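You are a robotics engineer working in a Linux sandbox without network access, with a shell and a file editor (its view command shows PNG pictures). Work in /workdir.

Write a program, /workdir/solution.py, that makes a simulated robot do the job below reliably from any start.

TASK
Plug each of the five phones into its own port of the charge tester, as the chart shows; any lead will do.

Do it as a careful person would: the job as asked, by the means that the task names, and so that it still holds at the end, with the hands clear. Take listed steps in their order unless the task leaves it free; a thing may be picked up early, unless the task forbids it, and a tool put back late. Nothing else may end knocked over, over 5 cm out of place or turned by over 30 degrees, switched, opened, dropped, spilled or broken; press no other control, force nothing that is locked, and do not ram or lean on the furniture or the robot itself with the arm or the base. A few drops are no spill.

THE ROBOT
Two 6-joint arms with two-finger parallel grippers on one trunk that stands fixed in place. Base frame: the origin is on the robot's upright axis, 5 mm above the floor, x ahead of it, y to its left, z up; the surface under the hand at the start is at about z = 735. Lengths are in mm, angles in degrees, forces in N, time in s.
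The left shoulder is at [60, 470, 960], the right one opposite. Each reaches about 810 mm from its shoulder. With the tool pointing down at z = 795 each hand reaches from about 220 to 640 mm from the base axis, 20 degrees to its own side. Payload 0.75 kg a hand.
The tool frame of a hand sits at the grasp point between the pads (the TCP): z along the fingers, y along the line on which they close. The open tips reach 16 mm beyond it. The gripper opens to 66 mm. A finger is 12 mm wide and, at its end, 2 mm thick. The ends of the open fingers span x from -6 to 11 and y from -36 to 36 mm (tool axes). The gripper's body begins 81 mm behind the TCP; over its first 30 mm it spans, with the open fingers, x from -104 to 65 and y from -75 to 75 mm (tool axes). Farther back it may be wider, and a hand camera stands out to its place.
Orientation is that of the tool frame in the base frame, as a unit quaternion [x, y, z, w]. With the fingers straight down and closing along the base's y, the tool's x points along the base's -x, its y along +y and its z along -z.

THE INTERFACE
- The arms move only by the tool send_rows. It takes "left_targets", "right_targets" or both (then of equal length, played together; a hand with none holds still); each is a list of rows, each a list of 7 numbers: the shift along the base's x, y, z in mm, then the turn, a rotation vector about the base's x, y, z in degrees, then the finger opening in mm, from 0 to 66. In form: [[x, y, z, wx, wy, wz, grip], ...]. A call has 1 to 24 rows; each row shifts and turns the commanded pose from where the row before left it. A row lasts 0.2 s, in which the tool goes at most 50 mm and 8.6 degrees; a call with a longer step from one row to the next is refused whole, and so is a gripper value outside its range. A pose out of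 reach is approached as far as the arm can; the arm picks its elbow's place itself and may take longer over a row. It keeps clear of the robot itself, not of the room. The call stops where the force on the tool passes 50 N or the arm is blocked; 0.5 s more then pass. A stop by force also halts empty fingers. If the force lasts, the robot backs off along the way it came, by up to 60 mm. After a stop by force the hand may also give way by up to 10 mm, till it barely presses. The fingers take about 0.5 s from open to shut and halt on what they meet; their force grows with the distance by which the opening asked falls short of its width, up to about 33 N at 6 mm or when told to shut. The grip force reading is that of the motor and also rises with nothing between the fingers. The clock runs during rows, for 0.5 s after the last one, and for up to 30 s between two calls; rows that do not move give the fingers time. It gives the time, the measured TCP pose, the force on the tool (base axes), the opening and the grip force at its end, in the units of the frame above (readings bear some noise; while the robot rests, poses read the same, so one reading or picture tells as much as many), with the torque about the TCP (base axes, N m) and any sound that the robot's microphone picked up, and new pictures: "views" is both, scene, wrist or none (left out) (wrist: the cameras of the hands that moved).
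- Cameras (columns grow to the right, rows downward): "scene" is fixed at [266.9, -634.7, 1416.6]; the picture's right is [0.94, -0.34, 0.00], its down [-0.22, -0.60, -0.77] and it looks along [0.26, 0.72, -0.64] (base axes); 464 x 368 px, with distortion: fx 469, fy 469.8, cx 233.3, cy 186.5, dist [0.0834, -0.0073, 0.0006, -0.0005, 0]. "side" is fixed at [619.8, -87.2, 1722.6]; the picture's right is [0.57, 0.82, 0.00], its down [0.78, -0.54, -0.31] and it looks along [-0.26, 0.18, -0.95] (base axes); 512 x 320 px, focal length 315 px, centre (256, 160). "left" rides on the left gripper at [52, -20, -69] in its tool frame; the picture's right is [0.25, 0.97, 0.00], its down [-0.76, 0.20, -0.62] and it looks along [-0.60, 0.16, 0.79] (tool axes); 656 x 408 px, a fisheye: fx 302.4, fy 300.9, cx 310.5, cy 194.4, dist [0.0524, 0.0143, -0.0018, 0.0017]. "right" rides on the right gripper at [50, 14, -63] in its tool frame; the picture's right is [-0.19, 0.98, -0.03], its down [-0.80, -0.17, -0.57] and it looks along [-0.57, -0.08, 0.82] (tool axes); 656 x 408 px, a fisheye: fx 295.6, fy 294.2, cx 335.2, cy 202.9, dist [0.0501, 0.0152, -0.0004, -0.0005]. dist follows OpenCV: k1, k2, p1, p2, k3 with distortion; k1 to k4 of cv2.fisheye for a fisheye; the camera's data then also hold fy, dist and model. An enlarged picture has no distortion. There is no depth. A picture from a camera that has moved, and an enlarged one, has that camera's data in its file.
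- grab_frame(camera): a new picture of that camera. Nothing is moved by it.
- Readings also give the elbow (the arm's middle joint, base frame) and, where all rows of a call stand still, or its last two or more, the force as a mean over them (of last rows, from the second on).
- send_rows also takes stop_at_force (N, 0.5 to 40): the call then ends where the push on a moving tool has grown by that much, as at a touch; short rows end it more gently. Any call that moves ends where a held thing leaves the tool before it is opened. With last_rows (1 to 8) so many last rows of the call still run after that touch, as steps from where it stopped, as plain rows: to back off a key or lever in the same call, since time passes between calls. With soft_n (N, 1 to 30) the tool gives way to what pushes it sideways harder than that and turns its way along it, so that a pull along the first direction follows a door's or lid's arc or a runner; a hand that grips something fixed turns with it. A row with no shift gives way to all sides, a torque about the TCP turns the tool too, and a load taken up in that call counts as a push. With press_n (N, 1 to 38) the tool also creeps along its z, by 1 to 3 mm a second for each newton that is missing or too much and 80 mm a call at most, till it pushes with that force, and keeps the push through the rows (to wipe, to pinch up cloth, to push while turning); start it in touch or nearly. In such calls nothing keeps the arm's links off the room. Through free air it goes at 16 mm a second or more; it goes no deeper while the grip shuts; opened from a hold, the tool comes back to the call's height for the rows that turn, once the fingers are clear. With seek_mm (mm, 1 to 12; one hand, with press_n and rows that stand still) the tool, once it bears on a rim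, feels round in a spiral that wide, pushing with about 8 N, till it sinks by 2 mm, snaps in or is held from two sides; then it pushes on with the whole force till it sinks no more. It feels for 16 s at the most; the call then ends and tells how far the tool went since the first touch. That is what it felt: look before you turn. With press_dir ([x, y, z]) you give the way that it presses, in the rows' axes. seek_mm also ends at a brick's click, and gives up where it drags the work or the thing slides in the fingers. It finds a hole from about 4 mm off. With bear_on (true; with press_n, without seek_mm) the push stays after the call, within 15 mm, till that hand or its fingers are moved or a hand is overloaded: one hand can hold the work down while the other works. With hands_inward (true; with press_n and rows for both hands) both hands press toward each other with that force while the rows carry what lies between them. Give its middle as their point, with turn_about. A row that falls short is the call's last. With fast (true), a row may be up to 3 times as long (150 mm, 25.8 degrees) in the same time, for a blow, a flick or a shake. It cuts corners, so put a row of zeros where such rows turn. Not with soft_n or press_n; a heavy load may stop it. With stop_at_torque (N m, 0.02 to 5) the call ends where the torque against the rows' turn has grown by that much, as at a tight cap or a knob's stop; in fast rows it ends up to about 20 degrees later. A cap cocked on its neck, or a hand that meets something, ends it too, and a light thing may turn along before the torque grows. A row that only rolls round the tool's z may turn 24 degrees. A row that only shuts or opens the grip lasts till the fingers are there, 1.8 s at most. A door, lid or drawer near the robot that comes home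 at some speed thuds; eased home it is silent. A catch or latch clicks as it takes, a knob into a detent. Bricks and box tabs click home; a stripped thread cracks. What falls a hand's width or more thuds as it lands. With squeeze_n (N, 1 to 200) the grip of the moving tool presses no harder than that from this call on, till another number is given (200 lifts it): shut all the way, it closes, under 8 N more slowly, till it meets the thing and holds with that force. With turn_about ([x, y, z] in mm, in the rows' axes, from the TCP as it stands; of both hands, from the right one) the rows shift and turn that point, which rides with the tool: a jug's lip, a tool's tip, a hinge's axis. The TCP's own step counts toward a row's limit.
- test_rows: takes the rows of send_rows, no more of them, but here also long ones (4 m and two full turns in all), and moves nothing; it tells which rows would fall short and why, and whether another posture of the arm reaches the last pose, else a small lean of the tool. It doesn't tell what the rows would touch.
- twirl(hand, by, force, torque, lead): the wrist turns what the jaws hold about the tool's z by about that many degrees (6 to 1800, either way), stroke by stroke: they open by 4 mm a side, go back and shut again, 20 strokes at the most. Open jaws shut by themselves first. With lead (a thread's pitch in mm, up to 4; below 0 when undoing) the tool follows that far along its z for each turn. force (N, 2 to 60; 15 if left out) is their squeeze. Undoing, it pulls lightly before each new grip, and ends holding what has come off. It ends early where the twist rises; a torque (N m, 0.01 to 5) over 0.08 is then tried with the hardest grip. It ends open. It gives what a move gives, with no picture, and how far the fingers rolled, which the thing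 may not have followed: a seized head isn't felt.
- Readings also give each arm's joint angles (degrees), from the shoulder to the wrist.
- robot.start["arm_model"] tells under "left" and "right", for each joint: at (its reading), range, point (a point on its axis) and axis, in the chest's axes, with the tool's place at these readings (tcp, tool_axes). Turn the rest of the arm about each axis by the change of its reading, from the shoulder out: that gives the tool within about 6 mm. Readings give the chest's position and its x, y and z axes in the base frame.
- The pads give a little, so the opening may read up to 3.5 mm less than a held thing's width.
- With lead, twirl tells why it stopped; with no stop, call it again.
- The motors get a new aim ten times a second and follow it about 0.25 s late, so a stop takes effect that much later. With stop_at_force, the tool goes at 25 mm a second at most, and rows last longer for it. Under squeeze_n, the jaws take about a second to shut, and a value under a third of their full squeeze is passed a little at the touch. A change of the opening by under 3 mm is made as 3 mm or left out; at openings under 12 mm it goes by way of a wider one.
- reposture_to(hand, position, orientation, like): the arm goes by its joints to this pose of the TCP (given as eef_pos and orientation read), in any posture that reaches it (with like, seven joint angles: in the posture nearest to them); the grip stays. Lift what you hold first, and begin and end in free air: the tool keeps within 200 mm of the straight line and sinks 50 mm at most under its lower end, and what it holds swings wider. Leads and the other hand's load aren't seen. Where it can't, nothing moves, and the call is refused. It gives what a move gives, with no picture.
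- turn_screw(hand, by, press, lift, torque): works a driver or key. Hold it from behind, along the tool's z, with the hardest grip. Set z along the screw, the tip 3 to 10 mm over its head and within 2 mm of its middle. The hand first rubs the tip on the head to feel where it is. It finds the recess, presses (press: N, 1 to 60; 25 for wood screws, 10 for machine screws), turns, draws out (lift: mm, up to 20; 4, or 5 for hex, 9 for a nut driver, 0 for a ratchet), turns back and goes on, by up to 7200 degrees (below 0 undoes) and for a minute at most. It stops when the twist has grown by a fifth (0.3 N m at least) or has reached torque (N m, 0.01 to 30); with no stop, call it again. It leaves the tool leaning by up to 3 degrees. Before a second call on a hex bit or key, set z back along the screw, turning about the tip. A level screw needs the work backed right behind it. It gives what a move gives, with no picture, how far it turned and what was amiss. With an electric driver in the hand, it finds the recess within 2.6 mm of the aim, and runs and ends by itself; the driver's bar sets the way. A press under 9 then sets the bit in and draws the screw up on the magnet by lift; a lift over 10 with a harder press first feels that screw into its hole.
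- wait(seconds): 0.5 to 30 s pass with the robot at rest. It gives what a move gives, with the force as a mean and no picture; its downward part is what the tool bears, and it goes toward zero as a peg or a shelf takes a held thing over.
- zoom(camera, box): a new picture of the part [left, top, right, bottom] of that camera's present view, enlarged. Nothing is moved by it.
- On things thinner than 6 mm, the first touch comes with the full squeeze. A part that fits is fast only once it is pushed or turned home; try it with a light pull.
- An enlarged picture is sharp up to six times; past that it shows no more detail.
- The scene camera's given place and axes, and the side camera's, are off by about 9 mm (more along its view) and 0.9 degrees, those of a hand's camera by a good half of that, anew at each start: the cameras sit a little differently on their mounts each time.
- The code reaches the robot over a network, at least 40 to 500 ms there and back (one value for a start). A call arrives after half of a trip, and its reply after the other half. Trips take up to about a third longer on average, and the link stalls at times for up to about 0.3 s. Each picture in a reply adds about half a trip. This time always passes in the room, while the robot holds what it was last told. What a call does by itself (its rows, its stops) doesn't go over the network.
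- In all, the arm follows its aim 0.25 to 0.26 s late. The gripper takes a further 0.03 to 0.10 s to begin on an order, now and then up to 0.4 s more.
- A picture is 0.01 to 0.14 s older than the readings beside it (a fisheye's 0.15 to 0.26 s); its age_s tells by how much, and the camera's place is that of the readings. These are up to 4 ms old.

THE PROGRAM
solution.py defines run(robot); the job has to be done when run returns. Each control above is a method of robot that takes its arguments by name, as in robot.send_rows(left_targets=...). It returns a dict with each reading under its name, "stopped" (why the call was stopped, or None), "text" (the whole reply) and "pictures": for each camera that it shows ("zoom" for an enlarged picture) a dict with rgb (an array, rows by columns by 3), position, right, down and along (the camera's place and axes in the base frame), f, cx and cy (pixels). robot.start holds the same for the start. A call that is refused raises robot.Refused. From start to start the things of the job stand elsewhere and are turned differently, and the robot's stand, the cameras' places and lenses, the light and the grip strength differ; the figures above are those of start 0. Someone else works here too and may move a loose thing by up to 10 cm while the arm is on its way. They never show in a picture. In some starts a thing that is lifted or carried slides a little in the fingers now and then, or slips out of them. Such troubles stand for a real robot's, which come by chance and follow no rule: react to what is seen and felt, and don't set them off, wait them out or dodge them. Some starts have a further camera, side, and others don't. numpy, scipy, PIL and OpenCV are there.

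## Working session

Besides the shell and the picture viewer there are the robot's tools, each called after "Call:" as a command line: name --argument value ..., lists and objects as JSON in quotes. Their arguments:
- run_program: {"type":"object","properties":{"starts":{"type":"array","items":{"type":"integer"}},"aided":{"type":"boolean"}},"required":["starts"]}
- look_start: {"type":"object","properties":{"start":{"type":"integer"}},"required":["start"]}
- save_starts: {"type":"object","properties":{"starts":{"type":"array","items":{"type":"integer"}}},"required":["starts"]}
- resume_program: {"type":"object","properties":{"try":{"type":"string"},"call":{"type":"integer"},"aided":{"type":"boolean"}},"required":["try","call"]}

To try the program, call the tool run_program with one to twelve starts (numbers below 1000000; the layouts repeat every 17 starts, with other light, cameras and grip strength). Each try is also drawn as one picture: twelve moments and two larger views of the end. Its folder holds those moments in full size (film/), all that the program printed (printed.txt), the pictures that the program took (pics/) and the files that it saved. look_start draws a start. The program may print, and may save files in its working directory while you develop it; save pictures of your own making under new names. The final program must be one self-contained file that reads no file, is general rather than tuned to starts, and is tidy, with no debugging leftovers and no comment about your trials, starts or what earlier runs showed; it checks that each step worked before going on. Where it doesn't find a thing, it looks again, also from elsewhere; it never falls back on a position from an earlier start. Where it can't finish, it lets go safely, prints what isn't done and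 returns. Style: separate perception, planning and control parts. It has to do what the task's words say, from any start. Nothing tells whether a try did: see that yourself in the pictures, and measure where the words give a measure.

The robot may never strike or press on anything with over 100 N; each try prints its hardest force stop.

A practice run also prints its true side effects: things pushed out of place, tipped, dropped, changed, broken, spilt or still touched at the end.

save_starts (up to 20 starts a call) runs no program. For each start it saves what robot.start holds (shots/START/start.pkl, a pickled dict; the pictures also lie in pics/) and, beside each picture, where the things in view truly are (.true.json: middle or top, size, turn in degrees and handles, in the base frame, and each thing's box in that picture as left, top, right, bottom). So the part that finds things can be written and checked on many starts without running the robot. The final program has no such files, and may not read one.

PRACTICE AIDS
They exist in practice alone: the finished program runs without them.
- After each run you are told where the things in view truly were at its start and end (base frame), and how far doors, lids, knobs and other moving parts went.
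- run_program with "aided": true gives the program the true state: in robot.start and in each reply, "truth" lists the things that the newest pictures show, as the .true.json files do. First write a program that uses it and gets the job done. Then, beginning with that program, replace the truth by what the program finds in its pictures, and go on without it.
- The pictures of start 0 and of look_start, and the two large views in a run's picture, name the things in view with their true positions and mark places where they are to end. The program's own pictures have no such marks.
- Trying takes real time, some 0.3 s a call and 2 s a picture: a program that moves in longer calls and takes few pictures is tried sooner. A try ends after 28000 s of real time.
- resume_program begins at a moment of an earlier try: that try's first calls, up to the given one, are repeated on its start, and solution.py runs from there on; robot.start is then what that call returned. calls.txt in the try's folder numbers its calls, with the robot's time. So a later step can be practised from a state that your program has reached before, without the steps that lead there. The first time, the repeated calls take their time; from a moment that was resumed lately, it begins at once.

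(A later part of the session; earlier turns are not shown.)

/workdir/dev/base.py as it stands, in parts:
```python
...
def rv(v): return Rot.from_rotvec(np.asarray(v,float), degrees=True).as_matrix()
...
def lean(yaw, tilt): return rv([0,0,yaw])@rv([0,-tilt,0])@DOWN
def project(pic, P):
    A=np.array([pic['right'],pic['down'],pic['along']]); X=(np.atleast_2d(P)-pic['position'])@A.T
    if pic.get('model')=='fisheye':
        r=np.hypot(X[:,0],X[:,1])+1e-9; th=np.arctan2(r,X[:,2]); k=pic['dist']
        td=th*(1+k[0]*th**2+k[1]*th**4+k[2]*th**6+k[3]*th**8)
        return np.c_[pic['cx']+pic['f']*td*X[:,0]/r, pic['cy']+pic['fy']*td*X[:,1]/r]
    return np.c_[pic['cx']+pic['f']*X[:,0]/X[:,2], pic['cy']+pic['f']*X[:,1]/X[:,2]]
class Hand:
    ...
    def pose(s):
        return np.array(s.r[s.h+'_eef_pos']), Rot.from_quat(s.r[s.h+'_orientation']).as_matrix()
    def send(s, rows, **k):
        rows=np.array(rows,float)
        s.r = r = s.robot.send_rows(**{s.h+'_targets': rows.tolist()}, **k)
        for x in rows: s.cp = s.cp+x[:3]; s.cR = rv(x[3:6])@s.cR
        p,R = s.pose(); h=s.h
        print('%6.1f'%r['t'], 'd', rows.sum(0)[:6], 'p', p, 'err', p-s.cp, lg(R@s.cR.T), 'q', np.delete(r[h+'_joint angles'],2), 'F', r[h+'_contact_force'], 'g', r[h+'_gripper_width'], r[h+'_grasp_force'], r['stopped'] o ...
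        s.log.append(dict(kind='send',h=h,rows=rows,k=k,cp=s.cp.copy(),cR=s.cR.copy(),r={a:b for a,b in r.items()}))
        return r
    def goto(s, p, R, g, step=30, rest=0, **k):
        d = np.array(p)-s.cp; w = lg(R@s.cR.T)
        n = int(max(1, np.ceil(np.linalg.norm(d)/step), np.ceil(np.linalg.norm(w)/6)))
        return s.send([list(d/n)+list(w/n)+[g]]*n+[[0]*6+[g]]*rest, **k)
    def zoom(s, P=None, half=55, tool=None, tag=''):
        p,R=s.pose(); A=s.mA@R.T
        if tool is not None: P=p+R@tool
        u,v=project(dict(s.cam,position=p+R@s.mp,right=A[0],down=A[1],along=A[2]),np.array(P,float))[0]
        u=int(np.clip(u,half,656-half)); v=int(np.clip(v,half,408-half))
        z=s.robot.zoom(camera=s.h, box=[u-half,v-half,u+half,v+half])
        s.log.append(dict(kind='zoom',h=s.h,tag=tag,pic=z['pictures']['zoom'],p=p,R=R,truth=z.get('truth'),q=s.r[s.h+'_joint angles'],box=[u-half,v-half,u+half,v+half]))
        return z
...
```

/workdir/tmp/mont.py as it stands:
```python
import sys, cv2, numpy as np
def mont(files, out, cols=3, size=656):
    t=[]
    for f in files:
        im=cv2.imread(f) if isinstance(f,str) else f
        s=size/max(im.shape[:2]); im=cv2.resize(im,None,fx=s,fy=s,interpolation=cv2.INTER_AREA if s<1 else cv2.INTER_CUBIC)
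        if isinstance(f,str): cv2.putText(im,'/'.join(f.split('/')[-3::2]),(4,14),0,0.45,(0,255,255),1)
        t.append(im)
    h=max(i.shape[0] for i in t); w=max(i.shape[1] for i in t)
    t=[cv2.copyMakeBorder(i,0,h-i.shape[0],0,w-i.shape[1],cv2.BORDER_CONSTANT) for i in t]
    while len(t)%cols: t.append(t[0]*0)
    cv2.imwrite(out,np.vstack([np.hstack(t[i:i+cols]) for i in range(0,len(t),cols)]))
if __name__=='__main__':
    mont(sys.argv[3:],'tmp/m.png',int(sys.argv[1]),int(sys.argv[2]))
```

```bash
cd /workdir && d=$(ls -d runs/* | tail -1); ls $d; cat $d/printed.txt | sed 's/  */ /g'; df -h . | tail -1
```

```text
calls.txt
film
film.png
log.pkl
pics
printed.txt
solution.py
 1.7 d [-40. 138.5 -29.2 -0.57 -0.8 0.23] p [ 330.8 328.1 1002.4] err [ 0.8 -1.9 2.4] [0.23 0.46 0. ] q [ 27.6 -8.5 110.7 0.1 78.4 27.5] F [5.6, -2.6, 2.4] g 65.9 0.0 
 3.7 d [ 101.1 42.2 -132.7 3.32 -35.34 7.77] p [439.2 -55.5 883.2] err [-0.8 -2.5 3.2] [0.4 0.37 0.19] q [ 56.1 32.3 84.3 -36.7 44.5 70.4] F [0.6, 0.2, 1.6] g 65.9 0.0 
 5.7 d [ 40. 0. -90. 0. -0. -0.] p [475.1 -57.2 789. ] err [-4.9 -4.2 -1. ] [-0.11 0.45 0.64] q [ 52.6 45.3 80.5 -42.6 35.6 75.1] F [-3.8, -4.5, 2.5] g 40.0 0.1 
 7.7 d [0. 0. 0. 0. 0. 0.] p [475.1 -57.2 789. ] err [-4.9 -4.2 -1. ] [-0.11 0.45 0.64] q [ 52.6 45.3 80.5 -42.6 35.6 75.1] F [-2.8, -3.9, 2.9] g 40.0 0.0 
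 9.4 d [0. 0. 0. 0. 0. 0.] p [475.1 -57.2 789. ] err [-4.9 -4.2 -1. ] [-0.11 0.45 0.64] q [ 52.6 45.3 80.5 -42.6 35.6 75.1] F [-4.3, -5.0, 2.9] g 40.0 0.1 
 11.1 d [0. 0. 0. 0. 0. 0.] p [475.1 -57.2 789. ] err [-4.9 -4.2 -1. ] [-0.11 0.45 0.64] q [ 52.6 45.3 80.5 -42.6 35.6 75.1] F [-4.1, -4.2, 2.7] g 40.0 0.1 
axis 1 1
 12.5 d [0. 1. 0. 0. 0. 0.] p [476.2 -55.8 789.5] err [-3.8 -3.8 -0.5] [0.13 0.25 0.7 ] q [ 52.6 45.4 80.1 -42.6 35.6 75.1] F [-3.7, -5.8, 1.9] g 40.0 0.1 
 13.8 d [0. 1. 0. 0. 0. 0.] p [476.5 -55.2 790. ] err [-3.5 -4.2 -0. ] [0.16 0.25 0.59] q [ 52.6 45.5 80. -42.5 35.6 75. ] F [-3.7, -5.9, 1.8] g 40.0 0.0 
 15.2 d [0. 1. 0. 0. 0. 0.] p [477.3 -54.6 789.3] err [-2.7 -4.6 -0.7] [0.08 0.24 0.45] q [ 52.6 45.8 79.5 -42.4 35.9 75. ] F [-2.6, -5.9, 2.2] g 40.0 0.1 
 16.6 d [0. 1. 0. 0. 0. 0.] p [477.8 -53.7 789.7] err [-2.2 -4.7 -0.3] [0.08 0.24 0.45] q [ 52.6 45.9 79.2 -42.2 36. 74.8] F [-4.7, -6.2, 1.8] g 40.0 0.0 
 17.9 d [0. 1. 0. 0. 0. 0.] p [477.9 -52.8 790.2] err [-2.1 -4.8 0.2] [0.08 0.24 0.45] q [ 52.6 45.9 79. -42.1 36.2 74.7] F [-3.3, -4.3, 2.5] g 40.0 0.0 
 19.3 d [0. 1. 0. 0. 0. 0.] p [478.1 -51.8 789.6] err [-1.9 -4.8 -0.4] [0.19 0.25 0.48] q [ 52.7 46.1 78.7 -42. 36.3 74.7] F [-5.1, -6.3, 2.7] g 40.0 0.1 
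 20.7 d [0. 1. 0. 0. 0. 0.] p [478.1 -50.6 790.3] err [-1.9 -4.6 0.3] [0.2 0.11 0.49] q [ 52.8 46.2 78.4 -41.8 36.5 74.5] F [-5.2, -5.4, 2.0] g 40.0 0.0 
axis 1 -1
 22.0 d [ 0. -1. 0. 0. 0. 0.] p [478.1 -50.7 790.3] err [-1.9 -3.7 0.3] [0.2 0.11 0.49] q [ 52.8 46.2 78.4 -41.8 36.5 74.5] F [-1.8, -2.3, 1.5] g 40.0 0.0 
 23.4 d [ 0. -1. 0. 0. 0. 0.] p [478.1 -50.7 790.4] err [-1.9 -2.7 0.4] [0.2 0.11 0.49] q [ 52.8 46.2 78.4 -41.9 36.4 74.6] F [1.5, 0.3, 0.7] g 40.0 0.1 
 24.7 d [ 0. -1. 0. 0. 0. 0.] p [477.9 -50.8 790. ] err [-2.1 -1.8 -0. ] [0.28 0.11 0.63] q [ 52.8 46.2 78.5 -41.9 36.4 74.6] F [1.2, 2.4, 0.9] g 40.0 0.1 
 26.2 d [ 0. -1. 0. 0. 0. 0.] p [477.9 -50.8 790. ] err [-2.1 -0.8 -0. ] [0.28 0.11 0.63] q [ 52.8 46.2 78.5 -41.9 36.4 74.6] F [1.6, 2.0, 1.3] g 40.0 0.2 
 27.6 d [ 0. -1. 0. 0. 0. 0.] p [476. -53. 786.6] err [-4. -2. -3.4] [-0.1 0.34 0.63] q [ 52.8 46.2 79.1 -42.1 36.1 74.8] F [1.8, 3.1, -0.3] g 40.0 0.0 
 28.9 d [ 0. -1. 0. 0. 0. 0.] p [475.3 -54. 785.3] err [-4.7 -2. -4.7] [-0.25 0.44 0.71] q [ 52.8 46.2 79.4 -42.3 35.9 74.8] F [2.4, 3.6, -0.1] g 40.0 0.0 
 30.4 d [ 0. -1. 0. 0. 0. 0.] p [475.4 -55.8 783.9] err [-4.6 -2.8 -6.1] [-0.38 0.68 0.67] q [ 52.6 46.2 79.7 -42.3 35.8 74.8] F [1.7, 2.6, -1.4] g 40.0 0.0 
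 31.8 d [ 0. -1. 0. 0. 0. 0.] p [475.5 -56.6 783.1] err [-4.5 -2.6 -6.9] [-0.38 0.68 0.67] q [ 52.5 46.2 79.9 -42.4 35.7 74.9] F [1.0, 2.8, -1.1] g 40.0 0.1 
 33.2 d [ 0. -1. 0. 0. 0. 0.] p [475.9 -57.9 782.2] err [-4.1 -2.9 -7.8] [-0.5 0.78 0.64] q [ 52.4 46.2 80. -42.4 35.5 74.9] F [2.9, 5.4, -1.1] g 40.0 0.1 
 34.5 d [ 0. -1. 0. 0. 0. 0.] p [475. -58.8 780.4] err [-5. -2.8 -9.6] [-0.53 0.78 0.75] q [ 52.4 46.2 80.4 -42.7 35.3 75.2] F [1.8, 2.5, -3.0] g 40.0 0.2 
 35.9 d [ 0. -1. 0. 0. 0. 0.] p [475.3 -59.3 780.2] err [-4.7 -2.3 -9.8] [-0.5 0.78 0.64] q [ 52.4 46.2 80.5 -42.7 35.3 75.2] F [3.9, 5.9, -3.0] g 40.0 0.1 
 37.2 d [ 0. -1. 0. 0. 0. 0.] p [474.2 -61.8 777.8] err [ -5.8 -3.8 -12.2] [-0.8 1.02 0.79] q [ 52.3 46.2 81. -42.9 35.1 75.3] F [4.7, 6.4, -3.3] g 40.0 0.1 
axis 2 2
 38.6 d [0. 0. 2. 0. 0. 0.] p [474.2 -61.8 777.8] err [ -5.8 -3.8 -14.2] [-0.8 1.02 0.79] q [ 52.3 46.2 81. -42.9 35.1 75.2] F [2.9, 6.0, -4.7] g 40.0 0.0 
 40.0 d [0. 0. 2. 0. 0. 0.] p [474.2 -61.8 778.7] err [ -5.8 -3.8 -15.3] [-0.8 1.02 0.79] q [ 52.3 46. 81. -42.6 35.1 74.9] F [3.9, 4.0, -4.9] g 40.0 0.0 
 41.3 d [0. 0. 2. 0. 0. 0.] p [474.4 -62.8 778.8] err [ -5.6 -4.8 -17.2] [-0.89 1.23 0.65] q [ 52.2 46. 81. -42.4 35.3 74.6] F [2.4, 3.6, -4.8] g 40.0 0.1 
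 42.7 d [0. 0. 2. 0. 0. 0.] p [474.5 -62.7 782.5] err [ -5.5 -4.7 -15.5] [-0.88 1.12 0.65] q [ 52.2 45.6 81. -42.1 35.6 74.3] F [2.8, 2.9, -4.9] g 40.0 0.1 
 44.1 d [0. 0. 2. 0. 0. 0.] p [474.6 -62.5 784.3] err [ -5.4 -4.5 -15.7] [-0.92 1.12 0.76] q [ 52.2 45.4 81. -41.9 35.7 74. ] F [3.1, 4.2, -4.9] g 40.0 0.0 
 45.5 d [0. 0. 2. 0. 0. 0.] p [474.5 -62.7 786.4] err [ -5.5 -4.7 -15.6] [-0.91 1.01 0.75] q [ 52.2 45.2 81. -41.8 35.9 73.9] F [4.3, 4.4, -4.3] g 40.0 0.0 
 46.9 d [0. 0. 2. 0. 0. 0.] p [474.6 -62.6 788.6] err [ -5.4 -4.6 -15.4] [-0.91 1.01 0.75] q [ 52.2 44.9 81. -41.5 36.1 73.5] F [2.5, 4.1, -4.9] g 40.0 0.0 
 48.2 d [0. 0. 2. 0. 0. 0.] p [474.4 -62.7 790. ] err [ -5.6 -4.7 -16. ] [-0.98 1. 0.61] q [ 52.2 44.7 81. -41.3 36.3 73.3] F [3.1, 3.2, -4.8] g 40.0 0.0 
axis 2 -2
 49.6 d [ 0. 0. -2. 0. 0. 0.] p [474.4 -62.7 790. ] err [ -5.6 -4.7 -14. ] [-0.98 1. 0.61] q [ 52.2 44.7 81. -41.3 36.3 73.3] F [2.7, 3.4, -4.8] g 40.0 0.1 
 51.0 d [ 0. 0. -2. 0. 0. 0.] p [474.7 -62.7 790.2] err [ -5.3 -4.7 -11.8] [-0.87 1.01 0.65] q [ 52.2 44.7 81. -41.5 36.3 73.5] F [2.7, 4.0, -2.6] g 40.0 0.0 
 52.3 d [ 0. 0. -2. 0. 0. 0.] p [475.1 -62.4 790.5] err [-4.9 -4.4 -9.5] [-0.72 0.88 0.58] q [ 52.2 44.7 81. -41.6 36.1 73.7] F [2.3, 2.8, -1.5] g 40.0 0.0 
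 53.7 d [ 0. 0. -2. 0. 0. 0.] p [475.8 -61.3 791.1] err [-4.2 -3.3 -6.9] [-0.45 0.68 0.53] q [ 52.2 44.7 81. -42. 35.8 74.2] F [1.4, 2.8, -1.2] g 40.0 0.1 
 55.0 d [ 0. 0. -2. 0. 0. 0.] p [476. -60.9 791.3] err [-4. -2.9 -4.7] [-0.34 0.58 0.56] q [ 52.2 44.7 81. -42.1 35.7 74.3] F [1.8, 1.1, -1.1] g 40.0 0.0 
 56.5 d [ 0. 0. -2. 0. 0. 0.] p [476.6 -60.2 791.7] err [-3.4 -2.2 -2.3] [0. 0.46 0.67] q [ 52.2 44.7 81. -42.3 35.5 74.6] F [2.2, 2.6, 0.4] g 40.0 0.0 
 57.9 d [ 0. 0. -2. 0. 0. 0.] p [477.1 -59.3 792.1] err [-2.9 -1.3 0.1] [0.23 0.25 0.73] q [ 52.2 44.7 81. -42.6 35.2 74.9] F [1.0, 2.0, 0.9] g 40.0 0.2 
 59.3 d [ 0. 0. -2. 0. 0. 0.] p [477.5 -59.1 792.4] err [-2.5 -1.1 2.4] [0.29 0. 0.63] q [ 52.2 44.7 81. -42.8 35.1 75.2] F [0.8, 0.1, 1.6] g 40.0 0.0 
 60.6 d [ 0. 0. -2. 0. 0. 0.] p [477.9 -58.6 792.1] err [-2.1 -0.6 4.1] [ 0.51 -0.09 0.69] q [ 52.2 44.8 81.1 -43.2 34.8 75.6] F [0.3, 1.2, 2.9] g 40.0 0.0 
 62.1 d [ 0. 0. -2. 0. 0. 0.] p [477.3 -59.6 788.9] err [-2.7 -1.6 2.9] [0.29 0. 0.63] q [ 52.2 45. 81.2 -43.5 34.6 75.9] F [0.2, 0.0, 2.3] g 40.0 0.0 
 63.5 d [ 0. 0. -2. 0. 0. 0.] p [477.1 -60.1 786.7] err [-2.9 -2.1 2.7] [0.17 0.1 0.6 ] q [ 52.2 45.2 81.2 -43.6 34.6 76.1] F [-1.1, -1.0, 2.9] g 40.0 0.1 
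 64.8 d [ 0. 0. -2. 0. 0. 0.] p [477.2 -60.2 784.5] err [-2.8 -2.2 2.5] [0.28 0.11 0.63] q [ 52.2 45.5 81.2 -43.9 34.4 76.5] F [-1.4, -1.2, 2.8] g 40.0 0.0 
 66.1 d [ 0. 0. -2. 0. 0. 0.] p [477.2 -60. 783.1] err [-2.8 -2. 3.1] [0.29 0. 0.63] q [ 52.2 45.7 81.2 -44.1 34.2 76.8] F [-1.0, -0.9, 2.2] g 40.0 0.2 
 67.5 d [ 0. 0. -2. 0. 0. 0.] p [476.5 -60.8 778.9] err [-3.5 -2.8 0.9] [0.16 0.25 0.59] q [ 52.2 46.1 81.2 -44.2 34.1 76.9] F [-1.8, -2.7, 2.3] g 40.0 0.1 
axis 2 2
 68.9 d [0. 0. 2. 0. 0. 0.] p [476.5 -60.8 778.9] err [-3.5 -2.8 -1.1] [0.16 0.25 0.59] q [ 52.2 46.1 81.2 -44.2 34.1 76.9] F [-1.5, -0.6, 1.8] g 40.0 0.1 
 70.2 d [0. 0. 2. 0. 0. 0.] p [476. -61. 778.5] err [-4. -3. -3.5] [-0.03 0.34 0.78] q [ 52.2 46.1 81.2 -43.9 34.2 76.4] F [-1.4, -1.9, 0.9] g 40.0 0.0 
 71.6 d [0. 0. 2. 0. 0. 0.] p [475.8 -61.3 778.4] err [-4.2 -3.3 -5.6] [-0.14 0.45 0.75] q [ 52.2 46.1 81.2 -43.8 34.3 76.3] F [-0.9, 0.0, -0.8] g 40.0 0.2 
 73.0 d [0. 0. 2. 0. 0. 0.] p [475.7 -61.7 778.3] err [-4.3 -3.7 -7.7] [-0.25 0.44 0.71] q [ 52.2 46.1 81.2 -43.8 34.4 76.3] F [2.6, 2.4, -2.1] g 40.0 0.1 
 74.3 d [0. 0. 2. 0. 0. 0.] p [474.8 -62.3 777.5] err [ -5.2 -4.3 -10.5] [-0.53 0.78 0.75] q [ 52.2 46.1 81.2 -43.3 34.7 75.7] F [1.0, 1.0, -3.0] g 40.0 0.0 
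 75.7 d [0. 0. 2. 0. 0. 0.] p [474.6 -62.7 777.3] err [ -5.4 -4.7 -12.7] [-0.76 0.88 0.69] q [ 52.2 46.1 81.2 -43.2 34.8 75.5] F [1.8, 2.0, -3.1] g 40.0 0.0 
axis 0 1
 77.0 d [1. 0. 0. 0. 0. 0.] p [474.7 -63. 777.3] err [ -6.3 -5. -12.7] [-0.83 1.01 0.9 ] q [ 52.1 46.1 81.2 -43. 34.8 75.2] F [-0.9, -2.0, -2.2] g 40.0 0.0 
 78.4 d [1. 0. 0. 0. 0. 0.] p [474.7 -63. 777.3] err [ -7.3 -5. -12.7] [-0.83 1.01 0.9 ] q [ 52.1 46.1 81.2 -43. 34.8 75.2] F [-0.5, -0.4, -3.2] g 40.0 0.1 
 79.7 d [1. 0. 0. 0. 0. 0.] p [476.4 -63.1 778.6] err [ -6.6 -5.1 -11.4] [-0.68 0.88 0.83] q [ 52. 46.1 80.9 -42.7 34.9 74.8] F [-0.7, -1.1, -1.6] g 40.0 0.0 
 81.1 d [1. 0. 0. 0. 0. 0.] p [478.3 -61.6 780.4] err [-5.7 -3.6 -9.6] [-0.42 0.79 0.79] q [ 51.9 46.1 80.5 -42.5 34.9 74.5] F [-2.0, -2.6, -1.2] g 40.0 0.1 
 82.4 d [1. 0. 0. 0. 0. 0.] p [478.6 -62. 780.3] err [-6.4 -4. -9.7] [-0.56 0.78 0.86] q [ 51.9 46.1 80.5 -42.5 34.9 74.4] F [-1.4, -2.8, -2.0] g 40.0 0.0 
 83.8 d [1. 0. 0. 0. 0. 0.] p [480.8 -61.3 782.7] err [-5.2 -3.3 -7.3] [-0.3 0.69 0.82] q [ 51.7 46.1 80.1 -42.3 35. 74.2] F [-1.0, -0.8, -0.8] g 40.0 0.0 
axis 0 -1
 85.1 d [-1. 0. 0. 0. 0. 0.] p [480.8 -61.3 782.7] err [-4.2 -3.3 -7.3] [-0.3 0.69 0.82] q [ 51.7 46.1 80.1 -42.4 35. 74.2] F [-0.2, -0.5, -1.1] g 40.0 0.1 
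 86.4 d [-1. 0. 0. 0. 0. 0.] p [480.8 -61.4 782.7] err [-3.2 -3.4 -7.3] [-0.13 0.7 0.63] q [ 51.7 46.1 80.1 -42.4 34.9 74.4] F [3.9, 4.3, -1.9] g 40.0 0.1 
 87.8 d [-1. 0. 0. 0. 0. 0.] p [480.8 -61.7 782.4] err [-2.2 -3.7 -7.6] [-0.2 0.7 0.49] q [ 51.7 46.1 80.2 -42.4 34.9 74.6] F [3.7, 4.9, -2.4] g 40.0 0.1 
 89.1 d [-1. 0. 0. 0. 0. 0.] p [480. -62.3 781.3] err [-2. -4.3 -8.7] [-0.32 0.8 0.46] q [ 51.7 46.1 80.4 -42.5 34.9 74.7] F [3.2, 5.4, -3.3] g 40.0 0.1 
 90.5 d [-1. 0. 0. 0. 0. 0.] p [478.9 -62.5 780.6] err [-2.1 -4.5 -9.4] [-0.31 0.69 0.46] q [ 51.8 46.1 80.5 -42.6 34.9 74.9] F [4.6, 5.3, -3.6] g 40.0 0.0 
 91.8 d [-1. 0. 0. 0. 0. 0.] p [477.6 -63.8 778.9] err [ -2.4 -5.8 -11.1] [-0.57 0.78 0.5 ] q [ 51.9 46.1 80.9 -42.8 34.9 75.1] F [4.5, 6.2, -4.8] g 40.0 0.1 
 93.2 d [-1. 0. 0. 0. 0. 0.] p [475.9 -64.3 777.4] err [ -3.1 -6.3 -12.6] [-0.73 1.02 0.57] q [ 52. 46.1 81.2 -43. 34.9 75.4] F [4.4, 6.5, -4.0] g 40.0 0.0 
 94.5 d [-1. 0. 0. 0. 0. 0.] p [474.4 -64.9 776.3] err [ -3.6 -6.9 -13.7] [-0.91 1.01 0.39] q [ 52.1 46.1 81.4 -43.1 34.9 75.7] F [6.6, 7.0, -4.9] g 40.0 0.0 
/dev/vda        252G  1.6G   80G   2% /
```

```bash
cd /workdir && cat > dev/kin.py <<'EOF'
import numpy as np
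from scipy.spatial.transform import Rotation as Rot
class Kin:
    def __init__(s, m, chest):
        idx=[0,1,3,4,5,6]
        s.q0=np.array(m['at'])[idx]; s.pt=np.array(m['point'])[idx]+chest; s.ax=np.array(m['axis'])[idx]
        s.ax/=np.linalg.norm(s.ax,axis=1)[:,None]
        s.tcp=np.array(m['tcp'])+chest; s.R0=Rot.from_matrix(np.array(m['tool_axes']).T).as_matrix(); s.rng=np.array(m['range'])[idx]
    def fk(s,q,jac=False):
        R=np.eye(3); t=np.zeros(3); A=[];P=[]
        for a,p,d in zip(s.ax,s.pt,np.radians(q-s.q0)):
            A.append(R@a);P.append(R@p+t)
            Ri=Rot.from_rotvec(a*d).as_matrix(); t=t+R@(p-Ri@p); R=R@Ri
        x=R@s.tcp+t
        if jac:
            A=np.array(A);P=np.array(P)
            return x,R@s.R0,np.vstack([np.cross(A,x-P).T*np.pi/180,A.T])
        return x,R@s.R0
    def ik(s,p,R,q):
        q=np.array(q,float)
        for i in range(30):
            x,Rq,J=s.fk(q,True); e=np.r_[p-x,Rot.from_matrix(R@Rq.T).as_rotvec(degrees=True)]
            if np.abs(e).max()<1e-4: break
            d=np.linalg.solve(J.T@J+1e-6*np.eye(6),J.T@e); q+=d*min(1,15/np.abs(d).max())
        return q
EOF
cat > tmp/a.py <<'EOF'
import sys; sys.path.insert(0,'dev')
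from base import *; from kin import *
S=pickle.load(open('shots/0/start.pkl','rb')); K=Kin(S['arm_model']['right'],np.array([0,0,960.]))
log=pickle.load(open('runs/003_start0/log.pkl','rb'))
Z=[l for l in log if l['kind']=='zoom']; M=[l for l in log if l['kind']=='send' and l['h']=='right'][1:]
cv2.imwrite('tmp/z.png',Z[0]['pic']['rgb'][:,:,::-1])
print(len(Z),len(M))
for l in M:
    r=l['r']; q=np.delete(r['right_joint angles'],2); p=np.array(r['right_eef_pos']); R=Rot.from_quat(r['right_orientation']).as_matrix()
    qc=K.ik(l['cp'],l['cR'],q); qa=K.ik(p,R,q)
    print(qc, qc-qa, K.fk(q)[0]-p)
print(K.fk(q,True)[2])
EOF
python3 tmp/a.py | sed 's/  */ /g'; P=runs/003_start0/pics; python3 tmp/mont.py 3 600 $P/003_right.png $P/003_scene.png tmp/z.png; python3 -c "import matplotlib; print(matplotlib.__version__)"
```

```text
65 65
[ 52.6 46.3 78.33 -42.27 36.73 74.97] [ 0.05 1.01 -2.08 0.08 1.02 0.09] [-0.19 0.18 -0.24]
[ 52.6 46.3 78.33 -42.27 36.73 74.97] [ 0.05 1.01 -2.08 0.08 1.02 0.09] [-0.19 0.18 -0.24]
[ 52.6 46.3 78.33 -42.27 36.73 74.97] [ 0.05 1.01 -2.08 0.08 1.02 0.09] [-0.19 0.18 -0.24]
[ 52.6 46.3 78.33 -42.27 36.73 74.97] [ 0.05 1.01 -2.08 0.08 1.02 0.09] [-0.19 0.18 -0.24]
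[ 52.67 46.44 78.05 -42.17 36.87 74.88] [ 0.12 1.01 -2.09 0.35 1.31 -0.13] [-0.03 0.43 0.52]
[ 52.74 46.57 77.78 -42.06 37.02 74.8 ] [ 0.17 1.08 -2.11 0.32 1.28 -0.16] [-0.32 0.09 -0.53]
[ 52.81 46.7 77.51 -41.95 37.16 74.71] [ 0.22 0.92 -1.94 0.34 1.16 -0.2 ] [-0.11 0.11 -0.3 ]
[ 52.88 46.84 77.23 -41.84 37.3 74.63] [ 0.28 0.94 -1.88 0.25 1.13 -0.05] [-0.08 0.09 -0.29]
[ 52.95 46.97 76.95 -41.74 37.44 74.54] [ 0.29 1. -1.89 0.2 1.1 0.02] [ 0.31 -0.53 0.14]
[ 53.01 47.11 76.67 -41.63 37.59 74.45] [ 0.34 0.96 -1.95 0.23 1.31 -0.04] [-0.1 -0.19 0.25]
[ 53.08 47.25 76.39 -41.52 37.73 74.37] [ 0.29 1.03 -2. 0.46 1.3 -0.24] [-0.35 -0.13 -0.09]
[ 53.01 47.11 76.67 -41.63 37.59 74.45] [ 0.23 0.91 -1.75 0.36 1.17 -0.17] [-0.35 -0.03 -0.09]
[ 52.95 46.97 76.95 -41.74 37.44 74.54] [ 0.16 0.78 -1.47 0.24 1.02 -0.07] [-0.15 0.28 -0.02]
[ 52.88 46.84 77.23 -41.84 37.3 74.63] [ 0.12 0.69 -1.38 0.21 1.14 0.01] [-0.3 -0.08 -0.2 ]
[ 52.81 46.7 77.51 -41.95 37.16 74.71] [ 0.05 0.56 -1.11 0.1 1. 0.09] [-0.3 -0.08 -0.2 ]
[ 52.74 46.57 77.78 -42.06 37.02 74.8 ] [-0.05 0.37 -1.38 0.22 0.94 -0.08] [-0.12 0.29 0.16]
[ 52.67 46.44 78.05 -42.17 36.87 74.88] [-0.11 0.24 -1.37 0.18 0.9 0. ] [-0.1 0.51 0.08]
[ 52.6 46.3 78.33 -42.27 36.73 74.97] [-0.01 0.1 -1.3 -0.16 0.84 0.36] [ 0.19 -0.22 -0.17]
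[ 52.54 46.17 78.6 -42.38 36.59 75.06] [-0.02 -0.03 -1.21 -0.11 0.87 0.3 ] [ 0.28 -0.77 -0.33]
[ 52.47 46.04 78.87 -42.49 36.45 75.14] [ 0.04 -0.2 -1.04 -0.28 0.77 0.52] [0.28 0.02 0.1 ]
[ 52.4 45.91 79.14 -42.6 36.31 75.23] [-0.04 -0.32 -1.2 -0. 0.97 0.22] [ 0.27 -0.37 0.08]
[ 52.33 45.78 79.4 -42.71 36.17 75.32] [-0.06 -0.46 -0.98 -0.06 0.86 0.18] [-0.4 -0.35 -0.28]
[ 52.26 45.65 79.67 -42.82 36.03 75.4 ] [-0.03 -0.53 -1.27 -0.11 0.94 0.37] [-0.05 -0.32 -0.35]
[ 52.26 45.41 79.68 -42.61 36.2 75.14] [-0.03 -0.76 -1.26 0.1 1.11 0.11] [-0.05 -0.32 -0.35]
[ 52.26 45.18 79.68 -42.4 36.37 74.88] [-0.03 -0.89 -1.27 0.22 1.2 -0.03] [-0.17 0.25 0.43]
[ 52.26 44.95 79.68 -42.19 36.53 74.63] [ 0.08 -1.07 -1.23 0.01 1.19 0.09] [-0.04 -0.11 0.02]
[ 52.26 44.72 79.68 -41.99 36.71 74.37] [ 0.05 -0.87 -1.29 0.05 1.09 0.09] [ 0.05 -0.17 -0.13]
[ 52.26 44.5 79.68 -41.78 36.88 74.11] [ 0.06 -0.91 -1.26 0.03 1.13 0.22] [-0.04 -0.17 -0.19]
[ 52.26 44.27 79.67 -41.58 37.05 73.85] [ 0.03 -0.84 -1.42 0.29 1.21 -0.05] [ 0.21 -0.14 -0.48]
[ 52.26 44.05 79.66 -41.37 37.22 73.6 ] [ 0.03 -0.83 -1.39 0.25 1.18 0.01] [ 0.1 -0.12 -0.1 ]
[ 52.26 43.82 79.65 -41.17 37.4 73.34] [-0.02 -0.91 -1.35 0.35 1.05 -0.21] [ 0.26 -0.18 0.19]
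[ 52.26 44.05 79.66 -41.37 37.22 73.6 ] [-0.02 -0.69 -1.34 0.15 0.88 0.04] [ 0.26 -0.18 0.19]
[ 52.26 44.27 79.67 -41.58 37.05 73.85] [ 0.04 -0.43 -1.37 -0.11 0.84 0.36] [ 0.3 -0.24 0.21]
[ 52.26 44.5 79.68 -41.78 36.88 74.11] [ 0.04 -0.2 -1.36 -0.1 0.77 0.31] [0.13 0.12 0.13]
[ 52.26 44.72 79.68 -41.99 36.71 74.37] [ 0.02 -0.02 -1.23 -0.07 0.76 0.22] [ 0.2 -0.08 0.12]
[ 52.26 44.95 79.68 -42.19 36.53 74.63] [ 0.01 0.21 -1.24 -0.12 0.72 0.3 ] [ 0.19 -0.16 0.09]
[ 52.26 45.18 79.68 -42.4 36.37 74.88] [ 0.08 0.48 -1.31 -0.19 0.96 0.4 ] [-0.02 -0.23 0.01]
[ 52.26 45.41 79.68 -42.61 36.2 75.14] [ 0.06 0.7 -1.3 -0.09 1.04 0.34] [ 0.05 -0.19 0.1 ]
[ 52.26 45.65 79.67 -42.82 36.03 75.4 ] [ 0.01 0.91 -1.31 0.18 0.89 0.05] [ 0. -0.1 0.07]
[ 52.26 45.88 79.66 -43.03 35.87 75.66] [ 0.05 1.1 -1.36 0.17 1.04 0.08] [-0.22 -0.37 -0.61]
[ 52.26 46.11 79.65 -43.24 35.71 75.92] [ 0.03 1.05 -1.49 0.23 0.92 0.01] [0.18 0.3 0.43]
[ 52.26 46.35 79.63 -43.45 35.55 76.18] [ 0.04 1.06 -1.51 0.09 0.81 0.17] [0.17 0.31 0.71]
[ 52.26 46.59 79.62 -43.66 35.39 76.44] [ 0.09 1.08 -1.61 0.13 1. 0.11] [0.03 0.31 0.3 ]
[ 52.26 46.83 79.59 -43.88 35.23 76.7 ] [ 0.05 1.13 -1.63 0.31 0.97 -0.06] [ 0.01 0.27 -0. ]
[ 52.26 47.07 79.57 -44.09 35.07 76.96] [ 0.07 0.98 -1.71 0.15 1. 0.02] [0.12 0.4 0.31]
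[ 52.26 46.83 79.59 -43.88 35.23 76.7 ] [ 0.07 0.74 -1.69 0.36 1.16 -0.24] [0.12 0.4 0.31]
[ 52.26 46.59 79.62 -43.66 35.39 76.44] [ 0.06 0.5 -1.71 0.42 1.28 -0.15] [0.12 0.32 0.33]
[ 52.26 46.35 79.63 -43.45 35.55 76.18] [ 0.06 0.26 -1.65 0.43 1.28 -0.2 ] [0.14 0.3 0.28]
[ 52.26 46.11 79.65 -43.24 35.71 75.92] [ 0.05 0.03 -1.67 0.7 1.35 -0.49] [0.23 0.35 0.33]
[ 52.26 45.88 79.66 -43.03 35.87 75.66] [ 0.05 -0.24 -1.6 0.31 1.25 -0.08] [0.25 0.03 0.45]
[ 52.26 45.65 79.67 -42.82 36.03 75.4 ] [ 0.03 -0.52 -1.48 0.34 1.12 -0.13] [0.27 0.11 0.5 ]
[ 52.17 45.75 79.46 -42.7 36.06 75.19] [ 0.02 -0.38 -1.71 0.14 1.21 0.21] [ 0.55 -0.27 0.28]
[ 52.08 45.85 79.26 -42.58 36.09 74.97] [-0.07 -0.28 -1.91 0.26 1.24 0. ] [ 0.55 -0.27 0.28]
[ 51.99 45.95 79.05 -42.46 36.12 74.76] [-0.01 -0.13 -1.98 0.38 1.31 -0.15] [0.16 0.27 0.28]
[ 51.9 46.05 78.84 -42.33 36.15 74.54] [-0.01 -0.11 -1.65 0.18 1.26 -0.02] [ 0.12 -0.01 0.51]
[ 51.81 46.15 78.63 -42.21 36.18 74.33] [-0.07 -0.02 -1.84 0.3 1.23 -0.07] [-0.18 0.39 0.61]
[ 51.72 46.26 78.42 -42.09 36.21 74.12] [ 0.02 0.14 -1.66 0.08 1.23 0.14] [ 0.18 -0.18 0.2 ]
[ 51.81 46.15 78.63 -42.21 36.18 74.33] [ 0.11 0.04 -1.45 -0.04 1.2 0.35] [ 0.34 -0.2 0.31]
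[ 51.9 46.05 78.84 -42.33 36.15 74.54] [ 0.21 -0.04 -1.31 -0.13 1.25 0.29] [0.37 0.24 0.36]
[ 51.99 45.95 79.05 -42.46 36.12 74.76] [ 0.28 -0.19 -1.06 -0.17 1.08 0.35] [-0. 0.07 0.09]
[ 52.08 45.85 79.26 -42.58 36.09 74.97] [ 0.34 -0.32 -1. -0.27 1.04 0.47] [ 0.22 -0.3 0.17]
[ 52.17 45.75 79.46 -42.7 36.06 75.19] [ 0.32 -0.36 -1.13 0.1 1.17 0.09] [0.4 0.13 0.42]
[ 52.26 45.65 79.67 -42.82 36.03 75.4 ] [ 0.36 -0.46 -1.29 0.2 1.18 0.12] [-0.17 0.22 0.09]
[ 52.35 45.54 79.88 -42.94 36.01 75.61] [ 0.37 -0.56 -1.32 -0.09 1.15 0.44] [ 0.04 -0.04 0.14]
[ 52.44 45.45 80.08 -43.06 35.98 75.83] [ 0.3 -0.67 -1.35 0.16 0.97 0.08] [0.25 0.3 0.24]
[[ -7.08 -1.97 -3.74 -1.66 -0.21 -0. ]
 [ 7.24 -2.53 -4.8 0.24 -3.45 -0. ]
 [ 0. -10.03 -5.54 -1.08 -0.44 -0. ]
 [ 0. -0.79 -0.79 0.49 -0.83 0.55]
 [ 0. 0.61 0.61 0.63 0.12 0.07]
 [ 1. 0. 0. -0.61 -0.54 -0.83]]Traceback (most recent call last):
  File "<string>", line 1, in <module>
    import matplotlib; print(matplotlib.__version__)
    ^^^^^^^^^^^^^^^^^
ModuleNotFoundError: No module named 'matplotlib'
```

View /workdir/tmp/m.png

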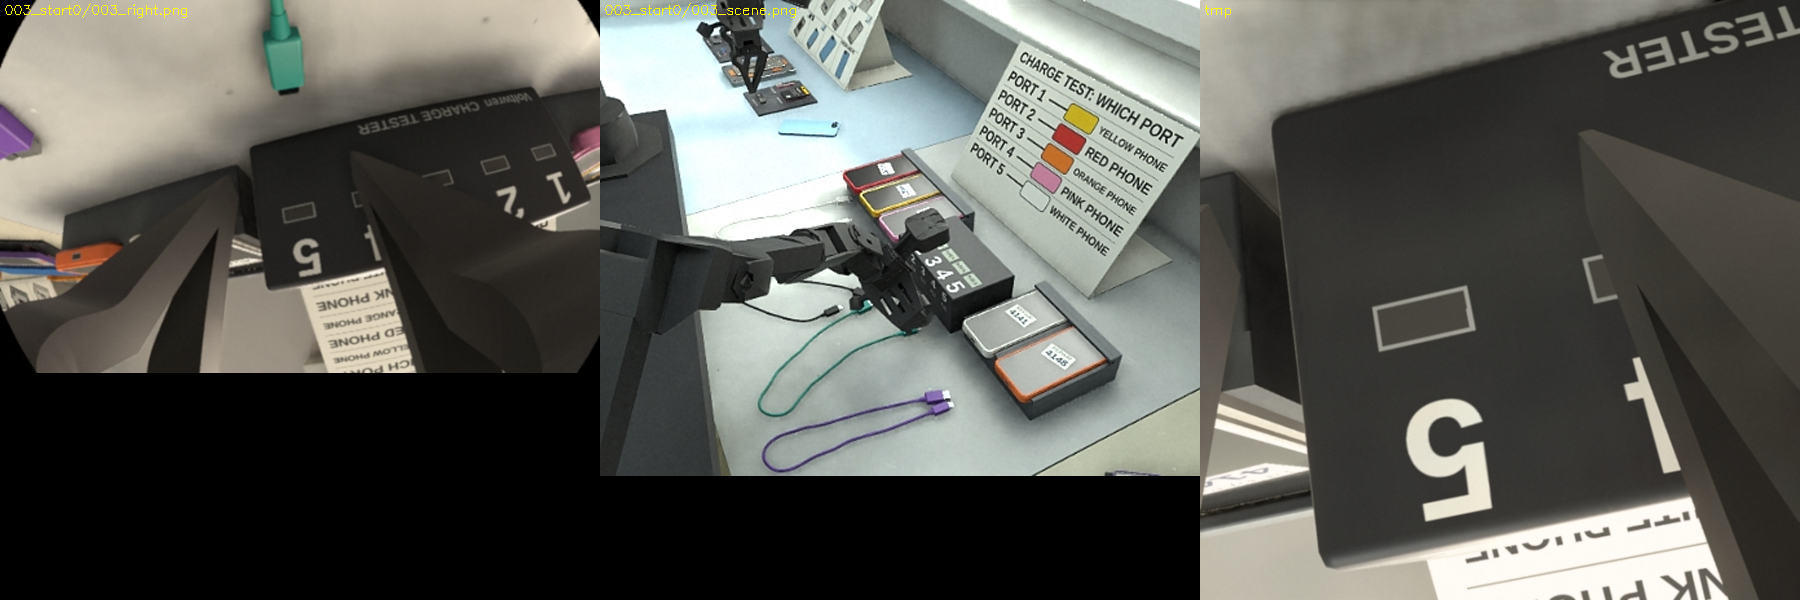

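```bash
cd /workdir && cat > tmp/a.py <<'EOF'
import sys; sys.path.insert(0,'dev')
from base import *; from kin import *
log=pickle.load(open('runs/003_start0/log.pkl','rb'))
Z=[l for l in log if l['kind']=='zoom'][1:]
# rectify onto the face plane using read pose, and track
Rf=rv([0,0,8]); O=np.array([517,-48,778.]); s=10
yy,zz=np.meshgrid(np.arange(20,-25,-1/s),np.arange(35,-15,-1/s))
P=O+yy.reshape(-1,1)*Rf[:,1]+zz.reshape(-1,1)*Rf[:,2]
ims=[]
for l in Z:
    uv=project(l['pic'],P).astype(np.float32).reshape(*yy.shape,2)
    ims.append(cv2.remap(l['pic']['rgb'],uv[...,0],uv[...,1],cv2.INTER_LINEAR))
cv2.imwrite('tmp/m.png',np.hstack(ims[::16])[:,:,::-1])
g=[cv2.cvtColor(i,cv2.COLOR_RGB2GRAY) for i in ims]
T=g[0][80:380,130:330]
for l,i in zip(Z,g):
    m=cv2.matchTemplate(i,T,cv2.TM_CCOEFF_NORMED); _,v,_,loc=cv2.minMaxLoc(m)
    print(l['p'],round(v,2),(loc[0]-130)/s,(loc[1]-80)/s, end=' | ')
EOF
python3 tmp/a.py
cat > dev/e3.py <<'EOF'
def settle(H,p,R,g,n=3,**k):
    for i in range(n):
        pa,Ra=H.pose()
        H.goto(H.cp+(p-pa), R@Ra.T@H.cR, g, rest=1, **k)
def run(robot):
    log=[]
    L=Hand(robot,'left',log); H=Hand(robot,'right',log)
    L.goto([420,120,860],lean(-75,35),66)
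    R=lean(0,35)
    H.goto([420,-53,880],R,66)
    p=np.array([450,-53,790.])
    H.goto(p,R,30,rest=2); settle(H,p,R,30,1,views='wrist')
    H.zoom([461,-53,739],100)
    L.zoom([461,-53,760],100)
    robot.zoom(camera='scene',box=[195,215,275,295])
    p=np.array([450,-53,765.])
    settle(H,p,R,30,1,views='wrist')
    H.zoom([461,-53,745],100)
    L.zoom([461,-53,750],60)
    robot.zoom(camera='scene',box=[195,215,275,295])
    for i in range(10):
        H.send([[0,0,-3,0,0,0,30],[0]*6+[30]])
        H.zoom([461,-53,745],100)
    L.zoom([461,-53,750],60)
    robot.zoom(camera='scene',box=[195,215,275,295])
    pickle.dump(log,open('log.pkl','wb'))
EOF
cat dev/base.py dev/e3.py > solution.py
```

```text
[475.1 -57.2 789. ] 1.0 0.0 0.0 | [475.1 -57.2 789. ] 1.0 0.0 0.0 | [475.1 -57.2 789. ] 1.0 0.0 0.0 | [476.2 -55.8 789.5] 0.99 0.2 -0.1 | [476.5 -55.2 790. ] 0.99 0.0 -0.3 | [477.3 -54.6 789.3] 0.99 -0.1 -0.4 | [477.8 -53.7 789.7] 0.99 0.4 -0.1 | [477.9 -52.8 790.2] 0.99 0.3 -0.2 | [478.1 -51.8 789.6] 0.99 0.3 0.0 | [478.1 -50.6 790.3] 0.99 0.5 -0.3 | [478.1 -50.7 790.3] 0.99 0.5 -0.3 | [478.1 -50.7 790.4] 0.98 0.4 -0.4 | [477.9 -50.8 790. ] 0.99 0.4 -0.4 | [477.9 -50.8 790. ] 0.99 0.4 -0.4 | [476.  -53.  786.6] 0.98 0.1 -0.2 | [475.3 -54.  785.3] 0.99 0.0 -0.3 | [475.4 -55.8 783.9] 0.99 -0.5 -0.4 | [475.5 -56.6 783.1] 0.99 -0.4 -0.4 | [475.9 -57.9 782.2] 0.99 -0.4 0.0 | [475.  -58.8 780.4] 0.99 -0.8 -0.3 | [475.3 -59.3 780.2] 0.99 -0.7 -0.2 | [474.2 -61.8 777.8] 0.99 -0.8 -0.2 | [474.2 -61.8 777.8] 0.99 -0.9 -0.1 | [474.2 -61.8 778.7] 0.99 -0.8 0.0 | [474.4 -62.8 778.8] 0.99 -0.9 0.0 | [474.5 -62.7 782.5] 0.99 -0.7 0.1 | [474.6 -62.5 784.3] 0.99 -0.7 0.0 | [474.5 -62.7 786.4] 0.99 -0.5 0.2 | [474.6 -62.6 788.6] 0.99 -0.5 0.4 | [474.4 -62.7 790. ] 0.99 -0.4 0.6 | [474.4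 -62.7 790. ] 0.99 -0.4 0.5 | [474.7 -62.7 790.2] 0.99 -0.4 0.6 | [475.1 -62.4 790.5] 0.99 -0.2 0.3 | [475.8 -61.3 791.1] 0.99 -0.2 0.3 | [476.  -60.9 791.3] 0.99 -0.1 0.3 | [476.6 -60.2 791.7] 0.99 -0.1 0.3 | [477.1 -59.3 792.1] 0.99 -0.2 0.2 | [477.5 -59.1 792.4] 0.99 0.0 0.4 | [477.9 -58.6 792.1] 0.99 0.0 0.2 | [477.3 -59.6 788.9] 0.99 -0.1 0.2 | [477.1 -60.1 786.7] 0.99 -0.2 0.0 | [477.2 -60.2 784.5] 0.99 -0.5 0.0 | [477.2 -60.  783.1] 0.99 -0.6 -0.3 | [476.5 -60.8 778.9] 0.99 -0.9 -0.5 | [476.5 -60.8 778.9] 0.99 -0.9 -0.5 | [476.  -61.  778.5] 0.99 -0.9 -0.3 | [475.8 -61.3 778.4] 0.99 -0.9 -0.3 | [475.7 -61.7 778.3] 0.99 -0.9 -0.3 | [474.8 -62.3 777.5] 0.99 -1.1 -0.2 | [474.6 -62.7 777.3] 0.99 -1.1 -0.2 | [474.7 -63.  777.3] 0.99 -1.3 -0.2 | [474.7 -63.  777.3] 0.99 -1.3 -0.2 | [476.4 -63.1 778.6] 0.99 -1.0 -0.1 | [478.3 -61.6 780.4] 0.99 -0.8 0.1 | [478.6 -62.  780.3] 0.99 -0.8 0.2 | [480.8 -61.3 782.7] 0.99 -0.4 0.2 | [480.8 -61.3 782.7] 0.99 -0.3 0.3 | [480.8 -61.4 782.7] 0.98 -0.4 0.4 | [480.8 -61.7 782.4] 0.98 -0.4 0.3 | [480.  -62.3 781.3] 0.98 -0.6 0.4 | [478.9 -62.5 780.6] 0.99 -0.5 0.1 | [477.6 -63.8 778.9] 0.99 -0.8 0.0 | [475.9 -64.3 777.4] 0.98 -1.1 0.0 | [474.4 -64.9 776.3] 0.98 -1.1 0.2 | 
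```

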